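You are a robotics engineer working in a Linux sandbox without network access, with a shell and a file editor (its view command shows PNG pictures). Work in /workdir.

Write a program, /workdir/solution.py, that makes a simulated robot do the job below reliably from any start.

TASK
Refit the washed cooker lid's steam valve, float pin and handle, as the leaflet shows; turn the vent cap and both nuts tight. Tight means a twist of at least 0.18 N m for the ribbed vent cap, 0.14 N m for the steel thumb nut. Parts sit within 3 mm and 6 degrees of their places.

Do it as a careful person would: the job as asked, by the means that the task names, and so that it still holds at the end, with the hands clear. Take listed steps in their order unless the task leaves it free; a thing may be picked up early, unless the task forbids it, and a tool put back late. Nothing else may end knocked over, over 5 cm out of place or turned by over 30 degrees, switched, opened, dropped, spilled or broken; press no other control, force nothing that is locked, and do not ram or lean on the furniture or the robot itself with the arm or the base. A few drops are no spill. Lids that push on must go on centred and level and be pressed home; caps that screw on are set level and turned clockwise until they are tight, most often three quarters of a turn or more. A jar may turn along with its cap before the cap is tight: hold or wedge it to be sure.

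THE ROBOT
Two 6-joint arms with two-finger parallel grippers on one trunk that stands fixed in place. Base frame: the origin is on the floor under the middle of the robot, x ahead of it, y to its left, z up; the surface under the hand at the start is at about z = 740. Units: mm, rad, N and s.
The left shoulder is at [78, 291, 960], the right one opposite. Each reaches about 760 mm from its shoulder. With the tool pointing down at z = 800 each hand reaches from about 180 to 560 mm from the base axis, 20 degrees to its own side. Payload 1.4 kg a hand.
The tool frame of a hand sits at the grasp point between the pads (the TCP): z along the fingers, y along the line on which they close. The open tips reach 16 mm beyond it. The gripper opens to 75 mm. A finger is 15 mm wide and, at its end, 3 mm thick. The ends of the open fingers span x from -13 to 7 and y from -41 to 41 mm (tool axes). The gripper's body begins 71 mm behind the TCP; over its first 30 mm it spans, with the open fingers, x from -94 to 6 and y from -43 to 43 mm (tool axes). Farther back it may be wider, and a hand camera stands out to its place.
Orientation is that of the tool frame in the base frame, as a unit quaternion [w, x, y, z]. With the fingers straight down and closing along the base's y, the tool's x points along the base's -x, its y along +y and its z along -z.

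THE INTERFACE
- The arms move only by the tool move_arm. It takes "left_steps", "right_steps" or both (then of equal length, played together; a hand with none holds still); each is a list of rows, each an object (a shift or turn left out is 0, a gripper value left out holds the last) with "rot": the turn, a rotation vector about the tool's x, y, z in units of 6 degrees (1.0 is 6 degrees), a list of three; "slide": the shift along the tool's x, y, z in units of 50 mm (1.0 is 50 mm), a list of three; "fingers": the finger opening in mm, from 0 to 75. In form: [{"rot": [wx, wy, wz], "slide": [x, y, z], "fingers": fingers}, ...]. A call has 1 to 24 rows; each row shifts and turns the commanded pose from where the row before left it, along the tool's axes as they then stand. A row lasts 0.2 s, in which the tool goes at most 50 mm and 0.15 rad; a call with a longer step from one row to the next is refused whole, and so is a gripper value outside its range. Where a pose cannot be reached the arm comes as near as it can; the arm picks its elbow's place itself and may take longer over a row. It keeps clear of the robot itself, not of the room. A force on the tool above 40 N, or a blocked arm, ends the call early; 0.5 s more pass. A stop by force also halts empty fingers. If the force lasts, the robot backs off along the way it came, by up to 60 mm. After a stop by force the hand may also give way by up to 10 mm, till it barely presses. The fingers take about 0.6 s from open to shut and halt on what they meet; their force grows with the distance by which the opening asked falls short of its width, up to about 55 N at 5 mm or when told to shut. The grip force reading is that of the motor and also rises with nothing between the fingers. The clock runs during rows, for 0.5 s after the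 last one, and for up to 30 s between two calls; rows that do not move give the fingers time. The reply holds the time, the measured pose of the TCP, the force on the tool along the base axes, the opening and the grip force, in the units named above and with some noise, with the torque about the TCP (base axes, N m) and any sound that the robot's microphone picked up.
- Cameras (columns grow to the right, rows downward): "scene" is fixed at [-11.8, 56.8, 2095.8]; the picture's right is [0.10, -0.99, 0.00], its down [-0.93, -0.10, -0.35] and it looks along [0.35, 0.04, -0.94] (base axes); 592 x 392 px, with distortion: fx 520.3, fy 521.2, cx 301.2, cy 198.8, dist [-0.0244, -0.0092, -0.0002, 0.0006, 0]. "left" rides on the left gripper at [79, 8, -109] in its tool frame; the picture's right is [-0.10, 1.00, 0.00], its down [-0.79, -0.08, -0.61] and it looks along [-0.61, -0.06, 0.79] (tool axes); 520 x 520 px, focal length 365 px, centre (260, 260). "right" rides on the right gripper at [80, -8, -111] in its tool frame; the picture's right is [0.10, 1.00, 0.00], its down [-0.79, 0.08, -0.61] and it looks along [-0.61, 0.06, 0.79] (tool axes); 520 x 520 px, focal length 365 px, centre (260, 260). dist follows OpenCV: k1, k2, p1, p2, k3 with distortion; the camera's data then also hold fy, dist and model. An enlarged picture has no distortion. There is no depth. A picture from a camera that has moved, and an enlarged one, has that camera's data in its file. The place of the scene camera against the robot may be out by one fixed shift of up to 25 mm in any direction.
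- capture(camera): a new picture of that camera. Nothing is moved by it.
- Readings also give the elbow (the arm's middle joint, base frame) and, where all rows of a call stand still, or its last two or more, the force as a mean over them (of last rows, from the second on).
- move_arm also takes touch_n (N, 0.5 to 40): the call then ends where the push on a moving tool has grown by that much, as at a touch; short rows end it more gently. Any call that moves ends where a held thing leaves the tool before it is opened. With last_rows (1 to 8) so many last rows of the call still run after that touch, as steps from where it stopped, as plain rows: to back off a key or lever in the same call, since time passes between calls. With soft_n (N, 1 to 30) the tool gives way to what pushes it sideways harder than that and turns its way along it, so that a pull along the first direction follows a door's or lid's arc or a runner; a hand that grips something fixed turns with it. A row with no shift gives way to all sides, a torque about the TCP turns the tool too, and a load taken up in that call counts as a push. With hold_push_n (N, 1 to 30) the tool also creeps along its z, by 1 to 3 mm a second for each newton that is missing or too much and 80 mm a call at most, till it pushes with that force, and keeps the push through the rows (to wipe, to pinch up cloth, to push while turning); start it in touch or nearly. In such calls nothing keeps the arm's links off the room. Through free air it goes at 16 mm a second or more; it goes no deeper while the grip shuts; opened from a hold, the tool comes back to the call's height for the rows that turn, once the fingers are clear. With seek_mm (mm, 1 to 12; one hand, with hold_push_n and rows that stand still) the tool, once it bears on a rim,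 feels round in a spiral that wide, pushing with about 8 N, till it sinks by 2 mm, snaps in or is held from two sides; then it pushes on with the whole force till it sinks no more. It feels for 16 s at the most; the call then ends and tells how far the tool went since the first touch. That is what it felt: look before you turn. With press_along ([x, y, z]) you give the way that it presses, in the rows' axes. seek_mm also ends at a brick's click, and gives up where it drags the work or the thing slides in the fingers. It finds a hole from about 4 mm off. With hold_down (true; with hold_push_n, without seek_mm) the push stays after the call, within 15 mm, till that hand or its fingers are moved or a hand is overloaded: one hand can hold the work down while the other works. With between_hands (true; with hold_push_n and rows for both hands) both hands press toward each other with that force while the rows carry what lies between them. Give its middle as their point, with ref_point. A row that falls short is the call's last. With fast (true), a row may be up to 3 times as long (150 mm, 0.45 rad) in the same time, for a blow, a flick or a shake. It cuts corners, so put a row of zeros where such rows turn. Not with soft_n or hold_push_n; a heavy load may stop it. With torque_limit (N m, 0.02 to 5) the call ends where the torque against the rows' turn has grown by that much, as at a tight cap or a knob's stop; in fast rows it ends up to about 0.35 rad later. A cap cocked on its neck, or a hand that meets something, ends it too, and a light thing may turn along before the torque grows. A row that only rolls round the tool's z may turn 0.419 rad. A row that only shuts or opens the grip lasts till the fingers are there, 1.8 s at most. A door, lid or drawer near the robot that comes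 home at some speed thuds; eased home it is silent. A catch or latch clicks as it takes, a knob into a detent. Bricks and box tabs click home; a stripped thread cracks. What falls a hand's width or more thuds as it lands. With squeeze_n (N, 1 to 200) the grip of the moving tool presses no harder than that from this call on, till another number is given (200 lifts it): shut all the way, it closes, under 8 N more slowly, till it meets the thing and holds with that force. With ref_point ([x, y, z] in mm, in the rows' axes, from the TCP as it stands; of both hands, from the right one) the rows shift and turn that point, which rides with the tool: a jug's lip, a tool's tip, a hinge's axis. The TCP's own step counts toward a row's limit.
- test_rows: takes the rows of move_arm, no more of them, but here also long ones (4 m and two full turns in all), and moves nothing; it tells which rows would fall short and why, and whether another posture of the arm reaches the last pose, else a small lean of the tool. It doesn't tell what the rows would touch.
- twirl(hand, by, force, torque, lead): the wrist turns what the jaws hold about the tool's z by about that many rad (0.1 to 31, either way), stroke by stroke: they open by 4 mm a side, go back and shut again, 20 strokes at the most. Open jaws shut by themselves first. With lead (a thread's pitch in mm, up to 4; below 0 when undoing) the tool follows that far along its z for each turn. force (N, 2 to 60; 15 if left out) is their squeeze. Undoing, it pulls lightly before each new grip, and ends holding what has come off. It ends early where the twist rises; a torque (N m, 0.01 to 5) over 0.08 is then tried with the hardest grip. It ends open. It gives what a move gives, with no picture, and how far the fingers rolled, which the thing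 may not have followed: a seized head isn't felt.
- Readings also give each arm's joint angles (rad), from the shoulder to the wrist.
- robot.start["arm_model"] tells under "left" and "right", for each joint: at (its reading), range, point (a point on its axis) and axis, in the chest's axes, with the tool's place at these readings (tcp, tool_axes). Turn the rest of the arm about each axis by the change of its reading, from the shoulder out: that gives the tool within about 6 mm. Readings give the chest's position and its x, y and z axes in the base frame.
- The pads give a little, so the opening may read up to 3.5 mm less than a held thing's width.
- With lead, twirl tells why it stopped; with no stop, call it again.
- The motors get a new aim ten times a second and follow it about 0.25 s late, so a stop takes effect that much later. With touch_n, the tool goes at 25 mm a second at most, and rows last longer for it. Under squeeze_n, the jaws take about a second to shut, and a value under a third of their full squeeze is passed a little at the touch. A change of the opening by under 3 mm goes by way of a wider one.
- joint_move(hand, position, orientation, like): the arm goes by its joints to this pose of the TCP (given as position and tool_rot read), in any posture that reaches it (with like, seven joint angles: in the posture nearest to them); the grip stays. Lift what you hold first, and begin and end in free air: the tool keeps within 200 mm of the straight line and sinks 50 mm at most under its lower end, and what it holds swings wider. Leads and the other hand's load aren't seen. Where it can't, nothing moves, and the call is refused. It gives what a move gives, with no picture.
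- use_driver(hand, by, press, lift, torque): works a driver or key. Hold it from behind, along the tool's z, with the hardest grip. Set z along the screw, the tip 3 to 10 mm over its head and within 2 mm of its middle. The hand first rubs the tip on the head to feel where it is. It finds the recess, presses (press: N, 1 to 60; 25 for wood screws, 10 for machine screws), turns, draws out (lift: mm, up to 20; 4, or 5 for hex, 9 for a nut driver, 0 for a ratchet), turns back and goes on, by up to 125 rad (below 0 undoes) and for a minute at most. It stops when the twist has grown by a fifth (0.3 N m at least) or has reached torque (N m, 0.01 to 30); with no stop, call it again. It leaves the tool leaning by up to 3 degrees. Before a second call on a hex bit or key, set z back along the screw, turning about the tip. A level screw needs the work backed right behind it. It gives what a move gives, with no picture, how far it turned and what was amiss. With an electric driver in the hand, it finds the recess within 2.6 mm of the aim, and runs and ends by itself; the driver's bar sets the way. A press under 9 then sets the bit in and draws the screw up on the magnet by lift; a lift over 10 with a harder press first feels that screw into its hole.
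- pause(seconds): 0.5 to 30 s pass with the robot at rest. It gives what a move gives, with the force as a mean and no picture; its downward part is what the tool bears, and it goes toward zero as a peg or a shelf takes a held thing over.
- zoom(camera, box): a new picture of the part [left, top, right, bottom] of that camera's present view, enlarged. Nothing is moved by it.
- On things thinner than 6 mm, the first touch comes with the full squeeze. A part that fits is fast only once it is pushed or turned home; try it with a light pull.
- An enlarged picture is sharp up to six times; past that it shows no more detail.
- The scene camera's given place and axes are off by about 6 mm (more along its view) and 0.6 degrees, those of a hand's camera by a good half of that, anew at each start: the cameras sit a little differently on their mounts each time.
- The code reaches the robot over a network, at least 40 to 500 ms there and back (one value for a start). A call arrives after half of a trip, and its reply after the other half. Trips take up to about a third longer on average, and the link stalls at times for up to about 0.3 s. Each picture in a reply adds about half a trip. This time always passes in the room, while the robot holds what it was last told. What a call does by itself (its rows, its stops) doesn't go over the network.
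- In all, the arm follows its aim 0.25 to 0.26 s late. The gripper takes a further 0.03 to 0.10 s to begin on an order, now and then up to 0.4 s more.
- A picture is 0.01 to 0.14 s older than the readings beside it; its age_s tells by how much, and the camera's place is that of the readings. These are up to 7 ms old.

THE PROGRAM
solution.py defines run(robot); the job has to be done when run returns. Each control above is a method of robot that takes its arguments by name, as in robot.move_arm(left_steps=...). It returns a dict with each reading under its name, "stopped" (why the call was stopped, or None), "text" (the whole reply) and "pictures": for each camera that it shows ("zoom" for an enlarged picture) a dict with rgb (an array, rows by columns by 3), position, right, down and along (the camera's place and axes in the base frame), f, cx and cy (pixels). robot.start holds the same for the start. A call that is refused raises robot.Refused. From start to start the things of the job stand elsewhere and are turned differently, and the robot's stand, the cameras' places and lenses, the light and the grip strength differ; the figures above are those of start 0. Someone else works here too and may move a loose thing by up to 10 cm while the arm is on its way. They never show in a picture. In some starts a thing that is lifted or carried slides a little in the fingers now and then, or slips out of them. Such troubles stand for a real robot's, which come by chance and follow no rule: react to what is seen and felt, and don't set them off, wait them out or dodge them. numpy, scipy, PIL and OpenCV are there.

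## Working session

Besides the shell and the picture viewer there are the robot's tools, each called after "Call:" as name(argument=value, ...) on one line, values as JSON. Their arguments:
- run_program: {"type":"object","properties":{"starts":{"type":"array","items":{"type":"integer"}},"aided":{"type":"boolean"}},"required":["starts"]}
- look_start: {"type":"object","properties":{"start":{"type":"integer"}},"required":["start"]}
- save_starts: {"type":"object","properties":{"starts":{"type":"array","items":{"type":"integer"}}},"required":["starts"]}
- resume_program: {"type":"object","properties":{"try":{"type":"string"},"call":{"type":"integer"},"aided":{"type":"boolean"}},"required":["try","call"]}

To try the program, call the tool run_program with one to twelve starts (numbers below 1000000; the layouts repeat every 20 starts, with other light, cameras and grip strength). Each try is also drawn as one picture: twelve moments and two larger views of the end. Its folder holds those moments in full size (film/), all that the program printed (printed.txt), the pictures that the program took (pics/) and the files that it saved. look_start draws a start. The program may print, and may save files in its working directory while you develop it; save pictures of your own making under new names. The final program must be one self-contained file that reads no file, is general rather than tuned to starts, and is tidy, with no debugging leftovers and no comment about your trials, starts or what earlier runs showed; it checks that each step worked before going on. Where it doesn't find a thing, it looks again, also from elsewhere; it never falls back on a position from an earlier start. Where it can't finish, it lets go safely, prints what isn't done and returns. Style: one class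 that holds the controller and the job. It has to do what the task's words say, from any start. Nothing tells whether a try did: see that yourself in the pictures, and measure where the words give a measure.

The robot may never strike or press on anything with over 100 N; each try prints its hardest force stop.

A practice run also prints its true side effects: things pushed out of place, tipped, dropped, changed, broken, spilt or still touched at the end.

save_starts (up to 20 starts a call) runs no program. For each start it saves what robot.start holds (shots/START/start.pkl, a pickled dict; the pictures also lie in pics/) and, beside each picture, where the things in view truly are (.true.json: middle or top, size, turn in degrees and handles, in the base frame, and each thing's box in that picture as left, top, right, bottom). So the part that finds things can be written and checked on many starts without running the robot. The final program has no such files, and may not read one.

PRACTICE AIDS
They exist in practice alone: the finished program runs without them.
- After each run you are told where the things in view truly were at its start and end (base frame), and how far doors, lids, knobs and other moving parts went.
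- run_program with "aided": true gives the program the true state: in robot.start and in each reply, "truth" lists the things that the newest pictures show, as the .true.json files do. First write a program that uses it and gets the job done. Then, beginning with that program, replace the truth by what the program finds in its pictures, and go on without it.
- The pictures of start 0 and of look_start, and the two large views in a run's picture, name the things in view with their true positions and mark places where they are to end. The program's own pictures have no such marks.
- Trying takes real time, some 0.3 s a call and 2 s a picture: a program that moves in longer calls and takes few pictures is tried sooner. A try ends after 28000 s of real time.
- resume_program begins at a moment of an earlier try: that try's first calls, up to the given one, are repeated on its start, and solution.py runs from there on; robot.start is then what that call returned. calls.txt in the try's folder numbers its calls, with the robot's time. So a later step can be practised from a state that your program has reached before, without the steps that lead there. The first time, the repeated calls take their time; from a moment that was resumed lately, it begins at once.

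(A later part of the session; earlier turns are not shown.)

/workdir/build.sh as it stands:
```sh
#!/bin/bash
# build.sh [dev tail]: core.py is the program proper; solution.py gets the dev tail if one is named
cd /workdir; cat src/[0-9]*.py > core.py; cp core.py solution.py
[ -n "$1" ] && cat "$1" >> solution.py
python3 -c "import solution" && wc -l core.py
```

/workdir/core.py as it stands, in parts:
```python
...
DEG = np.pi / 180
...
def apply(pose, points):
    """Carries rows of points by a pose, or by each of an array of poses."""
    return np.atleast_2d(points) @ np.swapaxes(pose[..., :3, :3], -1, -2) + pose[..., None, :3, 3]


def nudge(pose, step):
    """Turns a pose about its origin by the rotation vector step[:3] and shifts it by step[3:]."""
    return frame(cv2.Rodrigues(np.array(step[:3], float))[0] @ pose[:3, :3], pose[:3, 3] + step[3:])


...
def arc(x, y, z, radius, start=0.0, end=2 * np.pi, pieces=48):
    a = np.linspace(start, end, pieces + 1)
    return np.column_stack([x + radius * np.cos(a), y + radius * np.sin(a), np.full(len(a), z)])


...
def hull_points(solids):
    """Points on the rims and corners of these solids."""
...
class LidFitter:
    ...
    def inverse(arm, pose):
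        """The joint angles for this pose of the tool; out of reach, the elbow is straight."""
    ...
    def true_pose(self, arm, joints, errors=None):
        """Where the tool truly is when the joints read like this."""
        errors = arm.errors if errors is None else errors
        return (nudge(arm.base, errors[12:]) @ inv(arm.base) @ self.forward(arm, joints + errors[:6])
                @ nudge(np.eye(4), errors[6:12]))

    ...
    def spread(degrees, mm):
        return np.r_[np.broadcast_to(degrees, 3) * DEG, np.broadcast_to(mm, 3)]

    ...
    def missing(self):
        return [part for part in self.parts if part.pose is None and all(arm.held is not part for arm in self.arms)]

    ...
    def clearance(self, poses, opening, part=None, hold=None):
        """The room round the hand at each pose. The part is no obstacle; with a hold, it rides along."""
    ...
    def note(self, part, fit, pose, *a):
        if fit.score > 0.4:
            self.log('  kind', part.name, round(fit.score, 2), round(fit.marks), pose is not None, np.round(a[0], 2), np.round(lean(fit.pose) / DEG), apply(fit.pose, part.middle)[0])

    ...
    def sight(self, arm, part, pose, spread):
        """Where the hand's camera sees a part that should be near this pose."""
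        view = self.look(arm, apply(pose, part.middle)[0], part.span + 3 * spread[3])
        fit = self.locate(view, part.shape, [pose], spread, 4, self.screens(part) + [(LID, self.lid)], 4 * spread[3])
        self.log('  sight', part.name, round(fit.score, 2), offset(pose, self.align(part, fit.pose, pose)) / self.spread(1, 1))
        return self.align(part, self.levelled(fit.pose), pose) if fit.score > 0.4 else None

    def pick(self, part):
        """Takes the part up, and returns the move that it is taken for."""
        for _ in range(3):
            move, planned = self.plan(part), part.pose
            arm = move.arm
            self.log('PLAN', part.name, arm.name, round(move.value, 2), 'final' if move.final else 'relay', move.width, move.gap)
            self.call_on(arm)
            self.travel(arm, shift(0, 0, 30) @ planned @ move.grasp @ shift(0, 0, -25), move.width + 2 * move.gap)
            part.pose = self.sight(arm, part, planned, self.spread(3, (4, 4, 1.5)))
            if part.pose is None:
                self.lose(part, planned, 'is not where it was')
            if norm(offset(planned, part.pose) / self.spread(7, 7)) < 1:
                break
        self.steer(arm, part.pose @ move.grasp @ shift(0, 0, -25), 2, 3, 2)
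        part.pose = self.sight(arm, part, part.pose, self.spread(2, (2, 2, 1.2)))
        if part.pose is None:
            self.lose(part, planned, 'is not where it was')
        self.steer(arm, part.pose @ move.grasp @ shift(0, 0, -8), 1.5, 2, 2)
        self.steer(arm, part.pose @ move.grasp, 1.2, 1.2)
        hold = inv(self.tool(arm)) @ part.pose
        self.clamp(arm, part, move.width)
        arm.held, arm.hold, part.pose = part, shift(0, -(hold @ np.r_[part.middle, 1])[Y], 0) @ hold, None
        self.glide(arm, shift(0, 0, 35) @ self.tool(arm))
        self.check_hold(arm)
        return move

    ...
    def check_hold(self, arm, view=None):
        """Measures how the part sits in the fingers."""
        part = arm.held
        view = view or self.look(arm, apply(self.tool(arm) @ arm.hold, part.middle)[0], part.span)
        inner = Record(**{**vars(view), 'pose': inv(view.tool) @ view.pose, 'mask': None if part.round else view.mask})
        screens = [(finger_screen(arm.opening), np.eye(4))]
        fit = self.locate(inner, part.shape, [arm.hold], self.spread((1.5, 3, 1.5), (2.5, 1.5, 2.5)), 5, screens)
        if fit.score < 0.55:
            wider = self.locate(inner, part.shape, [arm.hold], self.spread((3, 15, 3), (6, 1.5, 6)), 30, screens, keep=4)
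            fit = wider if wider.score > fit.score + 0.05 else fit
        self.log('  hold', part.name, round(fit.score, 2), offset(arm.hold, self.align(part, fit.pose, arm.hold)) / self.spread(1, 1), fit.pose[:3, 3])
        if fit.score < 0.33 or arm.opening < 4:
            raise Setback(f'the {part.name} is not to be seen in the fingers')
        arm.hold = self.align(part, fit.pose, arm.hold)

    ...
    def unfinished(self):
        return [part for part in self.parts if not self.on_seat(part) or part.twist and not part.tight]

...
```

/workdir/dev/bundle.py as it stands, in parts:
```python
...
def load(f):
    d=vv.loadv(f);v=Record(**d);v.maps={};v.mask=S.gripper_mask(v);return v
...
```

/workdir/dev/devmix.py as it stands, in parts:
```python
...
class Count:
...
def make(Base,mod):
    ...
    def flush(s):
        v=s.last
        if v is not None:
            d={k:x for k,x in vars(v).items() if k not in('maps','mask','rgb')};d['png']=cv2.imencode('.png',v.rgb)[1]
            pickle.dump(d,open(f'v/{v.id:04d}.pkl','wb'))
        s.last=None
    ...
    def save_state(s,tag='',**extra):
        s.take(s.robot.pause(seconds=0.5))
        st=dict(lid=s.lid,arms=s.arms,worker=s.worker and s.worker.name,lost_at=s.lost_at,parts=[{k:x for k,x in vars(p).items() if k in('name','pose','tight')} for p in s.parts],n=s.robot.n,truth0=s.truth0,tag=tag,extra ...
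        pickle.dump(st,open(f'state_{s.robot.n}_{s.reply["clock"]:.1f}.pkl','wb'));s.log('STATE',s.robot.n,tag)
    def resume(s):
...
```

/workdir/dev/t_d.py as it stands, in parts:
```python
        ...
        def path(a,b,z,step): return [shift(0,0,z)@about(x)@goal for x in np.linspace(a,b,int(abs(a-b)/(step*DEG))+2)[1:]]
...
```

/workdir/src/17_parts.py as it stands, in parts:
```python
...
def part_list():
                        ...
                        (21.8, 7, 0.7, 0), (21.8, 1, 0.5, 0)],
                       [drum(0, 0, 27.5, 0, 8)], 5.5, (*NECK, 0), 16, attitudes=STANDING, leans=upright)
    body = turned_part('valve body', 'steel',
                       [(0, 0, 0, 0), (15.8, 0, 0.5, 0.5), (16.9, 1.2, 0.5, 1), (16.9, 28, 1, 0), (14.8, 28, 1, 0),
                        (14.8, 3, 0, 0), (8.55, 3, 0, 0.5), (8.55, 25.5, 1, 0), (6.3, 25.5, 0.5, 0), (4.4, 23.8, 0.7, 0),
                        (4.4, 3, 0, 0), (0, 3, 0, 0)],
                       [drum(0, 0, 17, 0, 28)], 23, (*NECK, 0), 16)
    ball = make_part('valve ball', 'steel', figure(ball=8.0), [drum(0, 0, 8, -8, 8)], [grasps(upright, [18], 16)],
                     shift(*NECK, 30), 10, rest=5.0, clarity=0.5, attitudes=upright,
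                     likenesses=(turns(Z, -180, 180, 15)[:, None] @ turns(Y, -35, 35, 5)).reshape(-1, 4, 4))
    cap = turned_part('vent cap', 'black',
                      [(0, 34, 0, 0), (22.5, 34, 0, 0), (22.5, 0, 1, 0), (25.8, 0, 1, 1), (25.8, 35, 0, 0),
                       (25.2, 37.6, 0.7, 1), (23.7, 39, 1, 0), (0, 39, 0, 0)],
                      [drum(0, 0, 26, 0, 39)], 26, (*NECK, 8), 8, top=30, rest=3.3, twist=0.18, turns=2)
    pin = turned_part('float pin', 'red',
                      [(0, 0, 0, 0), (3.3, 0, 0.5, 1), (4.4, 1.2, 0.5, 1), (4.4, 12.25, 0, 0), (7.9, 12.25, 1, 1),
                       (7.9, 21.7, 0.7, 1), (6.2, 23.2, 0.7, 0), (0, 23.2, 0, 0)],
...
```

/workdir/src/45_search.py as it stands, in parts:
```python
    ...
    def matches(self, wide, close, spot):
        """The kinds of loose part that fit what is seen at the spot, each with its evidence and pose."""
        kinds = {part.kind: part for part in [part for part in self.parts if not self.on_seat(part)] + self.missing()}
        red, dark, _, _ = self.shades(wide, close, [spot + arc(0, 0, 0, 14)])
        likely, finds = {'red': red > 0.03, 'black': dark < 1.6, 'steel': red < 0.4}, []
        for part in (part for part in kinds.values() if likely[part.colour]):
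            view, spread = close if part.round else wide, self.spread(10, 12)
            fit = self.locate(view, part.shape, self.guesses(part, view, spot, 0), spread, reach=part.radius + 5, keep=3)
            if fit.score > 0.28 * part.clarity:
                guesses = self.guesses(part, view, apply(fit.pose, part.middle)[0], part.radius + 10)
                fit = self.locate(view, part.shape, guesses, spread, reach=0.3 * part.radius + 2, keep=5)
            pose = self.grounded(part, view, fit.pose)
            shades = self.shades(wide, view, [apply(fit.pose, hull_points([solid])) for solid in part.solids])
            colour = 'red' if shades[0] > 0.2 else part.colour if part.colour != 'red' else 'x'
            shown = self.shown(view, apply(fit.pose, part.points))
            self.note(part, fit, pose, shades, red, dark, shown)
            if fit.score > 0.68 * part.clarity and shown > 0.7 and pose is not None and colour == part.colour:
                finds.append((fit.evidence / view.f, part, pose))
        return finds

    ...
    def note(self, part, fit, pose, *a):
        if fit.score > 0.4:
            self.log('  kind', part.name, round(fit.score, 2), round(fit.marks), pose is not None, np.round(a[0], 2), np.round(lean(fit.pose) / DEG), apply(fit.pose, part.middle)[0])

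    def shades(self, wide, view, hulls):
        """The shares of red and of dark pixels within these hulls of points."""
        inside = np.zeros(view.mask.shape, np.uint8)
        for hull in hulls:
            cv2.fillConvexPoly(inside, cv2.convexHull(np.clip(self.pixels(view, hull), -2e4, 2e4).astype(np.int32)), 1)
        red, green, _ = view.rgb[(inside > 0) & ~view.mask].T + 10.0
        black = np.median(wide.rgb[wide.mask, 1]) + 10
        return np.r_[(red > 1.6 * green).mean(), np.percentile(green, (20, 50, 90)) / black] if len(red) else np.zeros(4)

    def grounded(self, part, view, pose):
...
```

```bash
cd /workdir && python3 - <<'E'
import re
p='src/45_search.py';s=open(p).read()
s=s.replace("""        red, dark, _, _ = self.shades(wide, close, [spot + arc(0, 0, 0, 14)])
        likely, finds = {'red': red > 0.03, 'black': dark < 1.6, 'steel': red < 0.4}, []
""","""        red, shade = self.tint(wide, close, [spot + arc(0, 0, 0, 14)])
        likely, finds = {'red': red > 0.03, 'black': shade < 1.6, 'steel': red < 0.4}, []
""")
s=s.replace("""            shades = self.shades(wide, view, [apply(fit.pose, hull_points([solid])) for solid in part.solids])
            colour = 'red' if shades[0] > 0.2 else part.colour if part.colour != 'red' else 'x'
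""","""            red, shade = self.tint(wide, view, [apply(fit.pose, hull_points([solid])) for solid in part.solids])
            colour = 'red' if red > 0.2 else 'black' if shade < 1.05 else 'steel'
""")
s=s.replace("self.note(part, fit, pose, shades, red, dark, shown)","self.note(part, fit, pose, (red, shade, shown))")
s=s.replace('''    def shades(self, wide, view, hulls):
        """The shares of red and of dark pixels within these hulls of points."""''','''    def tint(self, wide, view, hulls):
        """Within these hulls of points: the share of red, and how light the darker pixels are next to the fingers."""''')
s=s.replace("""        return np.r_[(red > 1.6 * green).mean(), np.percentile(green, (20, 50, 90)) / black] if len(red) else np.zeros(4)
""","""        return ((red > 1.6 * green).mean(), np.percentile(green, 20) / black) if len(red) else (0.0, 0.0)
""")
open(p,'w').write(s)
p='src/17_parts.py';s=open(p).read()
s=s.replace("clarity=0.5","clarity=0.58")
open(p,'w').write(s)
E
cat dev/ev.py; cat dev/evs.py | head -40; ls runs | tail -15; ls runs/031_start40
```

```text
# ev.py RUN k m: offline identification on saved close views -> /tmp/ev_k.pkl
import sys,glob,pickle,time;sys.path.insert(0,'/workdir/dev');sys.path.insert(0,'/workdir')
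from core import *
import truthinit
from vv import loadv
cv2.setNumThreads(1)
k,m=int(sys.argv[2]),int(sys.argv[3]);R=[];lim=int(sys.argv[4]) if len(sys.argv)>4 else 28
for d in sorted(glob.glob(f'/workdir/runs/{sys.argv[1]}_start*'))[k::m]:
    n=int(d.split('start')[1]);T=truthinit.truth(n)
    s=LidFitter(Record(start=pickle.load(open(f'/workdir/shots/0/start.pkl','rb'))));c=0
    for f in sorted(glob.glob(d+'/v/*.pkl')):
        v=Record(**loadv(f))
        if v.step!='search': continue
        v.maps={};v.mask=s.gripper_mask(v);s.lid=v.lid
        if v.point is None: wide=v;continue
        ray=unit(v.point-v.pose[:3,3])
        if ray[2]>-.55 or c>=lim or s.shown(wide,v.point+arc(0,0,0,20))<.9: continue
        c+=1;off=np.r_[s.lid[:2,3]-truthinit.LIDS[n%20],0];rec=dict(n=n,id=v.id,fits=[],near=[]);t0=time.process_time()
        for t in T:
            key=next((x for x in ('ring','body','ball','cap','pin','handle','nut') if x in t['name'].split()),None)
            if key and norm(np.cross(t['centre']+off-v.point,ray))<max(t['size'])/2+(9 if key!='cap' else 14): rec['near'].append(key)
        def note(part,fit,pose,sh,red,dark,shown):
            c=apply(fit.pose if pose is None else pose,part.middle)[0]-off
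            t=min((t for t in T if part.kind in t['name'].split()),key=lambda t:norm(c-t['centre']));e=c-t['centre'];rec['rd']=(red,dark)
            rec['fits'].append(dict(kind=part.kind,score=fit.score,marks=fit.marks,ev=fit.evidence,ok=pose is not None and shown>.7,shown=shown,sh=sh,err=norm(e),side=norm(np.cross(e,ray)),ez=e[2],tilt=lean(fit.pose)/DEG,tt=t['tilt'],pose=fit.pose,raw=apply(fit.pose,part.middle)[0][2]-t['centre'][2]))
        s.note=note;F=s.matches(wide,v,v.point);rec['t']=time.process_time()-t0
        rec['best']=max(F,key=lambda f:f[0])[1].kind if F else None;R.append(rec)
pickle.dump(R,open(f'/tmp/ev_{k}.pkl','wb'))
import pickle,numpy as np,sys
R=sum((pickle.load(open(f'/tmp/ev_{k}.pkl','rb')) for k in (0,1)),[]);np.set_printoptions(precision=2,suppress=True,linewidth=200)
print(len(R),'views, s each',np.mean([r['t'] for r in R]))
for k in ('ring','body','ball','cap','pin','handle','nut'):
    A=[(r,f) for r in R for f in r['fits'] if f['kind']==k]
    good=lambda f:f['side']<13 and (k=='ball' or abs(f['tilt']-f['tt'])<12)
    G=[(r,f) for r,f in A if good(f)];B=sorted([(r,f) for r,f in A if not good(f) and f['ok'] and (k!='ball' or not {'body','pin'}&set(r['near']))],key=lambda x:-x[1]['score'])
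    print(k,'near',sum(k in r['near'] for r in R),'good',len(G),'score',np.percentile([f['score'] for r,f in G],[0,10,25,50,100]),'red',np.percentile([f['sh'][0] for r,f in G],[0,100]),'p20/50/90',np.percentile([f['sh'][1:] for r,f in G],[0,10,90,100],axis=0).T.round(2).tolist(),'spot',np.percentile([r['rd'][1] for r,f in G],[50,100]),'rawz',np.percentile([f['raw'] for r,f in G],[0,10,50,90,100]))
    print('   false',[f"{r['n']}:{r['id']} {f['score']:.2f} m{f['marks']:.0f} e{f['side']:.0f} t{f['tilt']:.0f} {f['sh'].round(1)} {r['near']}" for r,f in B[:5]])
    print('   unfit',[f"{r['n']}:{r['id']}" for r in R if k in r['near'] and r['best']!=k][:8])
print('WRONG',[(r['n'],r['id'],r['best'],r['near']) for r in R if r['best'] and not any(f['kind']==r['best'] and f['err']<15 and abs(f['ez'])<6 and (f['kind']=='ball' or abs(f['tilt']-f['tt'])<12) for f in r['fits'])])
028_start3
029_start1
030_start21
031_start40
031_start41
031_start43
031_start44
031_start45
031_start48
031_start49
031_start51
031_start52
031_start54
031_start56
031_start59
calls.txt
film
film.png
log.txt
pics
printed.txt
solution.py
state_265_614.6.pkl
state_73_120.8.pkl
v
```

```bash
cd /workdir && python3 - <<'E'
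p='src/60_hand.py';s=open(p).read()
s=s.replace("part.pose = self.sight(arm, part, planned, self.spread(3, (4, 4, 1.5)))","part.pose = self.sight(arm, part, planned, self.spread(4, 5))")
s=s.replace("self.spread(2, (2, 2, 1.2)))","self.spread(2, (2, 2, 2)))").replace("self.spread(2, (2, 2, 2))","self.spread(2, 2)")
s=s.replace("if fit.score > 0.4 else None","if fit.score > 0.55 * part.clarity else None")
s=s.replace("        if fit.score < 0.55:\n            wider","        if fit.score < 0.7 * part.clarity:\n            wider")
s=s.replace("if fit.score < 0.33 or arm.opening < 4:","if fit.score < 0.42 * part.clarity or arm.opening < 4:")
s=s.replace("            if fit.score > 0.4:\n                part.pose = inv(seen)","            if fit.score > 0.55 * part.clarity:\n                part.pose = inv(seen)")
open(p,'w').write(s)
E
cat > dev/t_f.py <<'E'


import time,sys,os,re,traceback; sys.path.insert(0,'/workdir/dev')
import devmix
def run(robot):
    class F(devmix.make(LidFitter,globals())):
        def advance(s,part):
            s.step=part.name;s.save_state(part.name);s.log('cpu',round(time.process_time()));super().advance(part)
        def calibrate(s,arm): s.step='cal';super().calibrate(arm)
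        def search(s): s.step='search';super().search();s.log('searched')
        def pick(s,part): s.step=part.name+' pick';return super().pick(part)
        def insert(s,arm): s.step=arm.held.name+' insert';return super().insert(arm)
        def inspect(s,part): s.step=part.name+' inspect';return super().inspect(part)
        def screw(s,part): s.step=part.name+' screw';return super().screw(part)
        def set_down(s,arm,*a): s.step=arm.held.name+' down';return super().set_down(arm,*a)
    s=F(robot);s.resume()
    try: s.run();s.log('END',[p.name for p in s.unfinished()],'cpu',round(time.process_time()))
    except Exception: s.log(traceback.format_exc())
    finally: s.flush()
E
cat > dev/mock.py <<'E'
# mock.py RUN_startN [fail rate]: the job's logic on an ideal robot, from the parts as found
import sys,glob,pickle,time,collections;sys.path.insert(0,'/workdir/dev');sys.path.insert(0,'/workdir')
from core import *
import core
np.set_printoptions(precision=2,suppress=True,linewidth=200)
class Fake:
    class Refused(Exception): pass
    def __init__(r):
        r.start=pickle.load(open('/workdir/shots/0/start.pkl','rb'));r.st=dict(r.start,stopped=None);r.n=collections.Counter();r.rows=0;r.T={};r.low=[]
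    def out(r):
        for h,T in r.T.items(): r.st[h+'_position']=T[:3,3].tolist();r.st[h+'_tool_rot']=np.roll(Rotation.from_matrix(T[:3,:3]).as_quat(),1).tolist()
        return dict(r.st)
    def move_arm(r,left_steps=None,right_steps=None,**k):
        h='left' if left_steps else 'right';r.n['move']+=1;r.st['stopped']=None;s=r.s;arm=next(a for a in s.arms if a.name==h)
        rows=left_steps or right_steps;r.rows+=len(rows);assert len(rows)<=24
        for w in rows:
            a,b=np.array(w['rot'])*6*DEG,np.array(w['slide'])*50
            assert norm(a)<=.15 and norm(b)<=50,(a,b)
            r.T[h]=r.T[h]@nudge(np.eye(4),np.r_[a,b])
            if 'fingers' in w: r.st[h+'_opening']=w['fingers'] or r.width-1
            P=s.true_pose(arm,s.inverse(arm,r.T[h]));c=s.clearance(P[None],r.st[h+'_opening'],s.cur)[0]
            if c<-1: r.low.append((s.cur.name,round(float(c),1)))
        r.st[h+'_moment']=[0,0,0]
        if 'torque_limit' in k:
            s.cur.done=getattr(s.cur,'done',0)+len(rows)*7.5/2
            if s.cur.done>s.cur.turns*360: r.st['stopped']='torque grew'
        elif getattr(s.cur,'done',0)>getattr(s.cur,'turns',9)*360: r.st[h+'_moment']=[0,0,.5]
        return r.out()
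    def pause(r,**k): r.n['pause']+=1;r.st['stopped']=None;return r.out()
    def joint_move(r,**k): r.n['joint']+=1;r.st['stopped']=None;return r.out()
    def capture(r,camera): r.n['pic']+=1;return dict(pictures={camera:r.start['pictures'][camera]})
    def zoom(r,camera,box): r.n['pic']+=1;return dict(pictures={'zoom':r.start['pictures'][camera]})
class M(LidFitter):
    def log(s,*a):
        if a[0] in SHOW: print(*a)
    def locate(s,view,shape,guesses,*a,**k):
        g=min(guesses,key=lambda g:g[2,3]);return Record(pose=g,score=.8 if s.random.random()>RATE else .1,marks=100,evidence=1)
    def refine(s,sights,pose,*a,**k): return Record(pose=pose,score=.8,marks=100)
    def clamp(s,arm,part,width): s.robot.width=width;super().clamp(arm,part,width)
    def advance(s,part): s.cur=part;s.was=part.pose;super().advance(part)
    def set_down(s,arm,poses,costs):
        p=arm.held;s.was=poses[len(p.leans)//2] if len(poses)==len(p.leans)*len(p.likenesses) else poses[0];super().set_down(arm,poses,costs)
    def search(s):
        for p in s.missing(): p.pose=s.was
SHOW=sys.argv[3].split(',') if len(sys.argv)>3 else ('PLAN','STROKE');RATE=float(sys.argv[2]) if len(sys.argv)>2 else 0
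for d in sorted(glob.glob(f'/workdir/runs/{sys.argv[1]}')):
    st=next(st for st in (pickle.load(open(f,'rb')) for f in glob.glob(d+'/state_*.pkl')) if st['tag'] in('found','sealing ring'))
    if any(q['pose'] is None for q in st['parts']): print(d,'incomplete');continue
    r=Fake();s=r.s=M(r);s.lid=st['lid'];s.worker=s.arms[0];t0=time.process_time()
    for a,b in zip(s.arms,st['arms']): a.errors=b.errors;a.eye_error=b.eye_error;a.calibrated=True;r.T[a.name]=a.read
    for p,q in zip(s.parts,st['parts']): p.pose=q['pose']
    print('==',d[-12:]);s.run();print(dict(r.n),r.rows,'rows; cpu',round(time.process_time()-t0),'low',{k:min(c for n,c in r.low if n==k) for k,_ in r.low})
E
./build.sh && OMP_NUM_THREADS=1 timeout 500 python3 dev/mock.py 031_start41 0 PLAN,STROKE,PECK,INSPECT,SETBACK
```

```text
1437 core.py
/workdir/runs/031_start41 incomplete
```

```bash
cd /workdir && python3 dev/sr.py 031 | cut -c1-260; OMP_NUM_THREADS=1 timeout 500 python3 dev/mock.py 031_start40 0 PLAN,STROKE,PECK,INSPECT,SETBACK
```

```text
40 off [-5. -2.] ring 3/0 | body 2/0 | ball 7/0 | cap 4/1 | pin 5/0 t91(90) | handle 5/-0 | nut 2/1 | nut 3/1 | [('72 239', '19'), ('264 1529', '319')] 
41 off [ 9. -3.] ring 4/0 | body MISSING | ball MISSING | cap 5/1 | pin MISSING | handle 2/-0 | nut 5/1 | nut 4/1 | [('72 241', '19'), ('98 581', '70')] TB     raise Refused(got["refused"])
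43 off [-11.   1.] ring 3/0 | body 152/7 t30(0) | ball MISSING | cap 5/1 | pin 4/1 | handle 2/0 t6(6) | nut 2/1 t91(90) | nut 1/1 | [('76 242', '19'), ('299 1733', '387')] TB     raise Setback(f'the {self.missing()[0].name} is not to be found')
44 off [-7.  2.] ring 10/3 t5(0) | body 4/1 t31(31) | ball 8/-12 | cap 5/2 t177(0) | pin 3/1 | handle 8/-0 | nut 11/1 | nut 2/1 | [('72 240', '19'), ('172 1108', '190')] 
45 off [-4. -2.] ring 4/0 | body 7/0 | ball MISSING | cap 18/12 t24(25) | pin 6/1 | handle 1/-0 | nut 0/1 | nut 1/1 | [('72 222', '19'), ('300 1706', '393')] TB     raise Setback(f'the {self.missing()[0].name} is not to be found')
48 off [-7.  3.] ring 9/2 t176(0) | body 3/0 | ball MISSING | cap 1/1 | pin 1/1 | handle MISSING | nut MISSING | nut 4/1 | [('80 241', '20'), ('126 871', '124')] TB     raise Refused(got["refused"])
49 off [-12.   2.] ring 8/-0 t19(20) | body 0/0 | ball 3/0 | cap 2/2 t22(18) | pin 2/1 | handle 1/-0 | nut 3/1 | nut 3/1 | [('74 244', '20'), ('118 718', '87')] 
51 off [-9. -0.] ring 7/0 | body 4/0 | ball 5/0 | cap 6/1 | pin 3/1 | handle 1/2 t95(94) | nut 4/1 | nut 2/1 | [('72 225', '19'), ('122 878', '129')] 
52 off [-8. -2.] ring 4/-0 t19(20) | body 393/17 t98(0) | ball 3/0 | cap 1/1 | pin 0/1 | handle 4/-1 t6(6) | nut 3/1 | nut 4/1 | [('72 230', '19'), ('208 1279', '225')] 
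54 off [-9. -2.] ring 4/0 t180(0) | body 2/0 | ball 4/0 | cap 2/2 t4(0) | pin 9/1 | handle 1/-0 | nut 3/1 | nut 3/1 t89(90) | [('75 230', '19'), ('146 791', '99')] 
56 off [-7.  5.] ring 3/0 t180(0) | body 441/3 t91(0) | ball 4/0 | cap 4/1 | pin 2/1 | handle 2/-0 | nut 3/1 t91(90) | nut 189/-9 t23(0) | [('75 240', '19'), ('182 1196', '204')] 
59 off [12. -2.] ring 6/2 t176(0) | body 9/0 | ball 9/0 | cap 4/2 t4(0) | pin 1/1 | handle 60/-12 | nut 2/1 | nut 2/1 t180(180) | [('73 218', '19'), ('114 752', '102')] 
== /031_start40
PLAN sealing ring left -1.45 final 55.0 7
PECK sealing ring 0 -11.5 [ 0.2   0.27 -0.   -0.85  1.1   4.38] [-0.2, 0.0, 0.0]
INSPECT sealing ring 0.8 100 [0. 0. 0. 0. 0. 0.]
PLAN valve body left -1.07 final 33.8 7
PECK valve body 0 -11.5 [ 0.2   0.27  0.   -0.86  0.9   4.36] [-0.2, 0.0, 0.0]
INSPECT valve body 0.8 100 [0. 0. 0. 0. 0. 0.]
PLAN valve ball left -1.43 final 16 7
PECK valve ball 0 -9.6 [ 0.    0.    0.   -0.06  1.01  0.35] [-0.2, 0.0, 0.0]
INSPECT valve ball 0.8 100 [0. 0. 0. 0. 0. 0.]
PLAN vent cap left -0.31 final 51.6 7
PECK vent cap 0 -9.7 [ 0.16  0.16 -0.   -0.41  1.06 -1.76] [-0.2, 0.0, 0.0]
INSPECT vent cap 0.8 100 [0. 0. 0. 0. 0. 0.]
STROKE left 112.5 tilt 45 [16.38  0.   18.38]
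INSPECT vent cap 0.8 100 [0. 0. 0. 0. 0. 0.]
PLAN float pin left -1.52 relay 15.8 7
PLAN float pin right -1.83 final 15.8 7
PECK float pin 0 -11.0 [ 0.12  0.32 -0.   -1.59  0.11  1.19] [0.2, 0.7, 0.0]
INSPECT float pin 0.8 100 [0. 0. 0. 0. 0. 0.]
PLAN handle right -0.55 final 18 7
PECK handle 0 -11.1 [-0.31  0.3  -0.24 -0.73 -1.28  6.4 ] [0.2, 0.7, 0.0]
INSPECT handle 0.8 100 [0. 0. 0. 0. 0. 0.]
PLAN left nut left -0.68 final 21.56 7
PECK left nut 0 -11.0 [ 0.24  0.25  0.   -1.11  1.02  0.63] [-0.2, 0.0, 0.0]
INSPECT left nut 0.8 100 [0. 0. 0. 0. 0. 0.]
STROKE left 217.5 tilt 15 [ 3.72  0.   21.14]
Setback: the left nut turns without getting tight
SETBACK the left nut turns without getting tight
STROKE left 217.5 tilt 15 [ 3.72  0.   21.14]
INSPECT left nut 0.8 100 [0. 0. 0. 0. 0. 0.]
PLAN right nut right -0.67 final 21.56 7
PECK right nut 0 -11.1 [-0.25  0.24 -0.   -0.96 -1.09  0.49] [0.2, 0.7, 0.0]
INSPECT right nut 0.8 100 [0. 0. 0. 0. 0. 0.]
STROKE right 120.0 tilt 20 [ 3.59  0.   17.87]
Setback: the right nut turns without getting tight
SETBACK the right nut turns without getting tight
STROKE right 120.0 tilt 20 [ 3.59  0.   17.87]
INSPECT right nut 0.8 100 [0. 0. 0. 0. 0. 0.]
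{'move': 750, 'joint': 186, 'pause': 39, 'pic': 205} 4886 rows; cpu 54 low {'sealing ring': -23.7, 'valve body': -7.4, 'float pin': -56.8, 'handle': -9.3, 'left nut': -1.1, 'right nut': -2.5}
```

```bash
cd /workdir && python3 - <<'E'
p='dev/t_f.py';s=open(p).read()
s=s.replace("        def calibrate(s,arm)","""        def log(s,*a):
            super().log(*a)
            s.nset=getattr(s,'nset',0)+(a[0]=='SETBACK')
            if a[0]=='SETBACK' and s.nset>MAXSET or a[0]=='cpu' and time.time()-s.t0>MAXT: raise TimeoutError('dev limit')
        def calibrate(s,arm)""")
s=s.replace("import devmix\n","import devmix\nMAXSET,MAXT=3,2700\n")
open(p,'w').write(s)
E
./build.sh dev/t_f.py
```

```text
1437 core.py
```

Call:
run_program(starts=[21,22,26,10])

```text
start 21: the program ran to its end; ended at 1696 s after 923 calls; force stops 0; side effects: none; picture: runs/032_start21/film.png
truly, at the start (base frame, mm): orange sealing ring middle [598.0, 134.0, 756.0], turned -119.0 degrees; steam valve body middle [354.0, 288.0, 754.0], turned 135.0 degrees; steel valve ball middle [357.0, 378.0, 748.0], turned 177.0 degrees; red float pin middle [392.0, 236.0, 751.0], turned 0.0 degrees; bow handle middle [510.0, -198.0, 772.0], turned 0.0 degrees; ribbed vent cap middle [614.0, 318.0, 771.0], turned -139.0 degrees; steel thumb nut middle [388.0, -223.0, 747.0], turned -8.0 degrees; steel thumb nut middle [589.0, -255.0, 759.0], turned -141.0 degrees; spare cooker lid middle [515.0, -33.0, 776.0], turned -90.0 degrees; grey work board middle [560.0, 97.0, 755.0], turned -90.0 degrees
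truly, at the end (base frame, mm): orange sealing ring middle [555.0, 1.0, 782.0], turned -135.0 degrees; red float pin middle [554.0, -89.0, 790.0], turned -51.0 degrees; bow handle middle [475.0, -32.0, 798.0], turned 89.0 degrees; ribbed vent cap middle [556.0, 1.0, 805.0], turned 178.0 degrees; steel thumb nut middle [476.0, 40.0, 792.0], turned -5.0 degrees; steel thumb nut middle [474.0, -104.0, 792.0], turned -153.0 degrees
Setback: the vent cap is not where it was

start 22: the program ran to its end; ended at 1400 s after 901 calls; force stops 0; side effects: none; picture: runs/032_start22/film.png
truly, at the start (base frame, mm): orange sealing ring middle [280.0, -19.0, 744.0], turned 29.0 degrees; steam valve body middle [603.0, 105.0, 766.0], turned 92.0 degrees; steel valve ball middle [595.0, 294.0, 760.0], turned 46.0 degrees; red float pin middle [435.0, 359.0, 763.0], turned 87.0 degrees; bow handle middle [386.0, -328.0, 760.0], turned -93.0 degrees; ribbed vent cap middle [529.0, 85.0, 771.0], turned -45.0 degrees; steel thumb nut middle [500.0, -288.0, 759.0], turned 69.0 degrees; steel thumb nut middle [596.0, -380.0, 759.0], turned -29.0 degrees; spare cooker lid middle [515.0, -133.0, 776.0], turned -90.0 degrees; grey work board middle [560.0, -3.0, 755.0], turned -90.0 degrees
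truly, at the end (base frame, mm): orange sealing ring middle [556.0, -98.0, 782.0], turned -2.0 degrees; red float pin middle [554.0, -189.0, 790.0], turned -7.0 degrees; bow handle middle [476.0, -133.0, 798.0], turned 89.0 degrees; ribbed vent cap middle [556.0, -99.0, 805.0], turned -89.0 degrees; steel thumb nut middle [476.0, -60.0, 792.0], turned 71.0 degrees; steel thumb nut middle [474.0, -204.0, 792.0], turned -32.0 degrees; spare cooker lid middle [515.0, -133.0, 776.0], turned -91.0 degrees

start 26: the program ran to its end; ended at 1432 s after 865 calls; force stops 0; side effects: none; picture: runs/032_start26/film.png
truly, at the start (base frame, mm): orange sealing ring middle [261.0, 394.0, 744.0], turned 170.0 degrees; steam valve body middle [501.0, 509.0, 766.0], turned 122.0 degrees; steel valve ball middle [488.0, 324.0, 760.0], turned 18.0 degrees; red float pin middle [574.0, 523.0, 763.0], turned -179.0 degrees; bow handle middle [609.0, -137.0, 772.0], turned -119.0 degrees; ribbed vent cap middle [364.0, 347.0, 759.0], turned 45.0 degrees; steel thumb nut middle [418.0, -108.0, 759.0], turned 175.0 degrees; steel thumb nut middle [380.0, -38.0, 747.0], turned -17.0 degrees; spare cooker lid middle [515.0, 67.0, 776.0], turned -90.0 degrees; grey work board middle [560.0, 197.0, 755.0], turned -90.0 degrees
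truly, at the end (base frame, mm): orange sealing ring middle [555.0, 101.0, 782.0], turned -170.0 degrees; red float pin middle [553.0, 11.0, 790.0], turned 108.0 degrees; bow handle middle [475.0, 68.0, 798.0], turned -91.0 degrees; ribbed vent cap middle [556.0, 101.0, 805.0], turned -1.0 degrees; steel thumb nut middle [476.0, 140.0, 792.0], turned -14.0 degrees; spare cooker lid middle [515.0, 67.0, 776.0], turned -91.0 degrees; grey work board middle [560.0, 197.0, 755.0], turned -90.0 degrees; lid leaflet middle [825.0, 197.0, 873.0], turned -90.0 degrees; power strip switch middle [395.0, -698.0, 781.0], turned to 12.0 degrees (shut -12.0, open 12.0)
truly, parts that move: power strip switch turns from -12 (shut) to 12 (open) degrees: 12 at the start, 12 to 12 on the way, 12 at the end
Setback: the float pin will not go in

start 10: the program ran to its end; ended at 1454 s after 852 calls; force stops 0; side effects: none; picture: runs/032_start10/film.png
truly, at the start (base frame, mm): orange sealing ring middle [324.0, 128.0, 744.0], turned -93.0 degrees; steam valve body middle [348.0, 218.0, 754.0], turned -7.0 degrees; steel valve ball middle [612.0, 392.0, 760.0], turned 60.0 degrees; red float pin middle [473.0, 543.0, 763.0], turned 16.0 degrees; bow handle middle [545.0, -99.0, 772.0], turned -157.0 degrees; ribbed vent cap middle [615.0, 249.0, 771.0], turned 104.0 degrees; steel thumb nut middle [478.0, -240.0, 747.0], turned -121.0 degrees; steel thumb nut middle [361.0, -105.0, 747.0], turned -71.0 degrees; spare cooker lid middle [515.0, 67.0, 776.0], turned -90.0 degrees; grey work board middle [560.0, 197.0, 755.0], turned -90.0 degrees
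truly, at the end (base frame, mm): orange sealing ring middle [555.0, 101.0, 782.0], turned -76.0 degrees; red float pin middle [553.0, 11.0, 790.0], turned -47.0 degrees; bow handle middle [475.0, 68.0, 798.0], turned -91.0 degrees; ribbed vent cap middle [556.0, 101.0, 805.0], turned 76.0 degrees; steel thumb nut middle [474.0, -4.0, 792.0], turned -114.0 degrees; steel thumb nut middle [476.0, 140.0, 792.0], turned -55.0 degrees; power strip switch middle [395.0, -698.0, 781.0], turned to 12.0 degrees (shut -12.0, open 12.0); rice cooker cord middle [97.0, -755.0, 769.0]; grey work board middle [560.0, 197.0, 755.0], turned -90.0 degrees
truly, parts that move: power strip switch turns from -12 (shut) to 12 (open) degrees: 12 at the start, 12 to 12 on the way, 12 at the end
```

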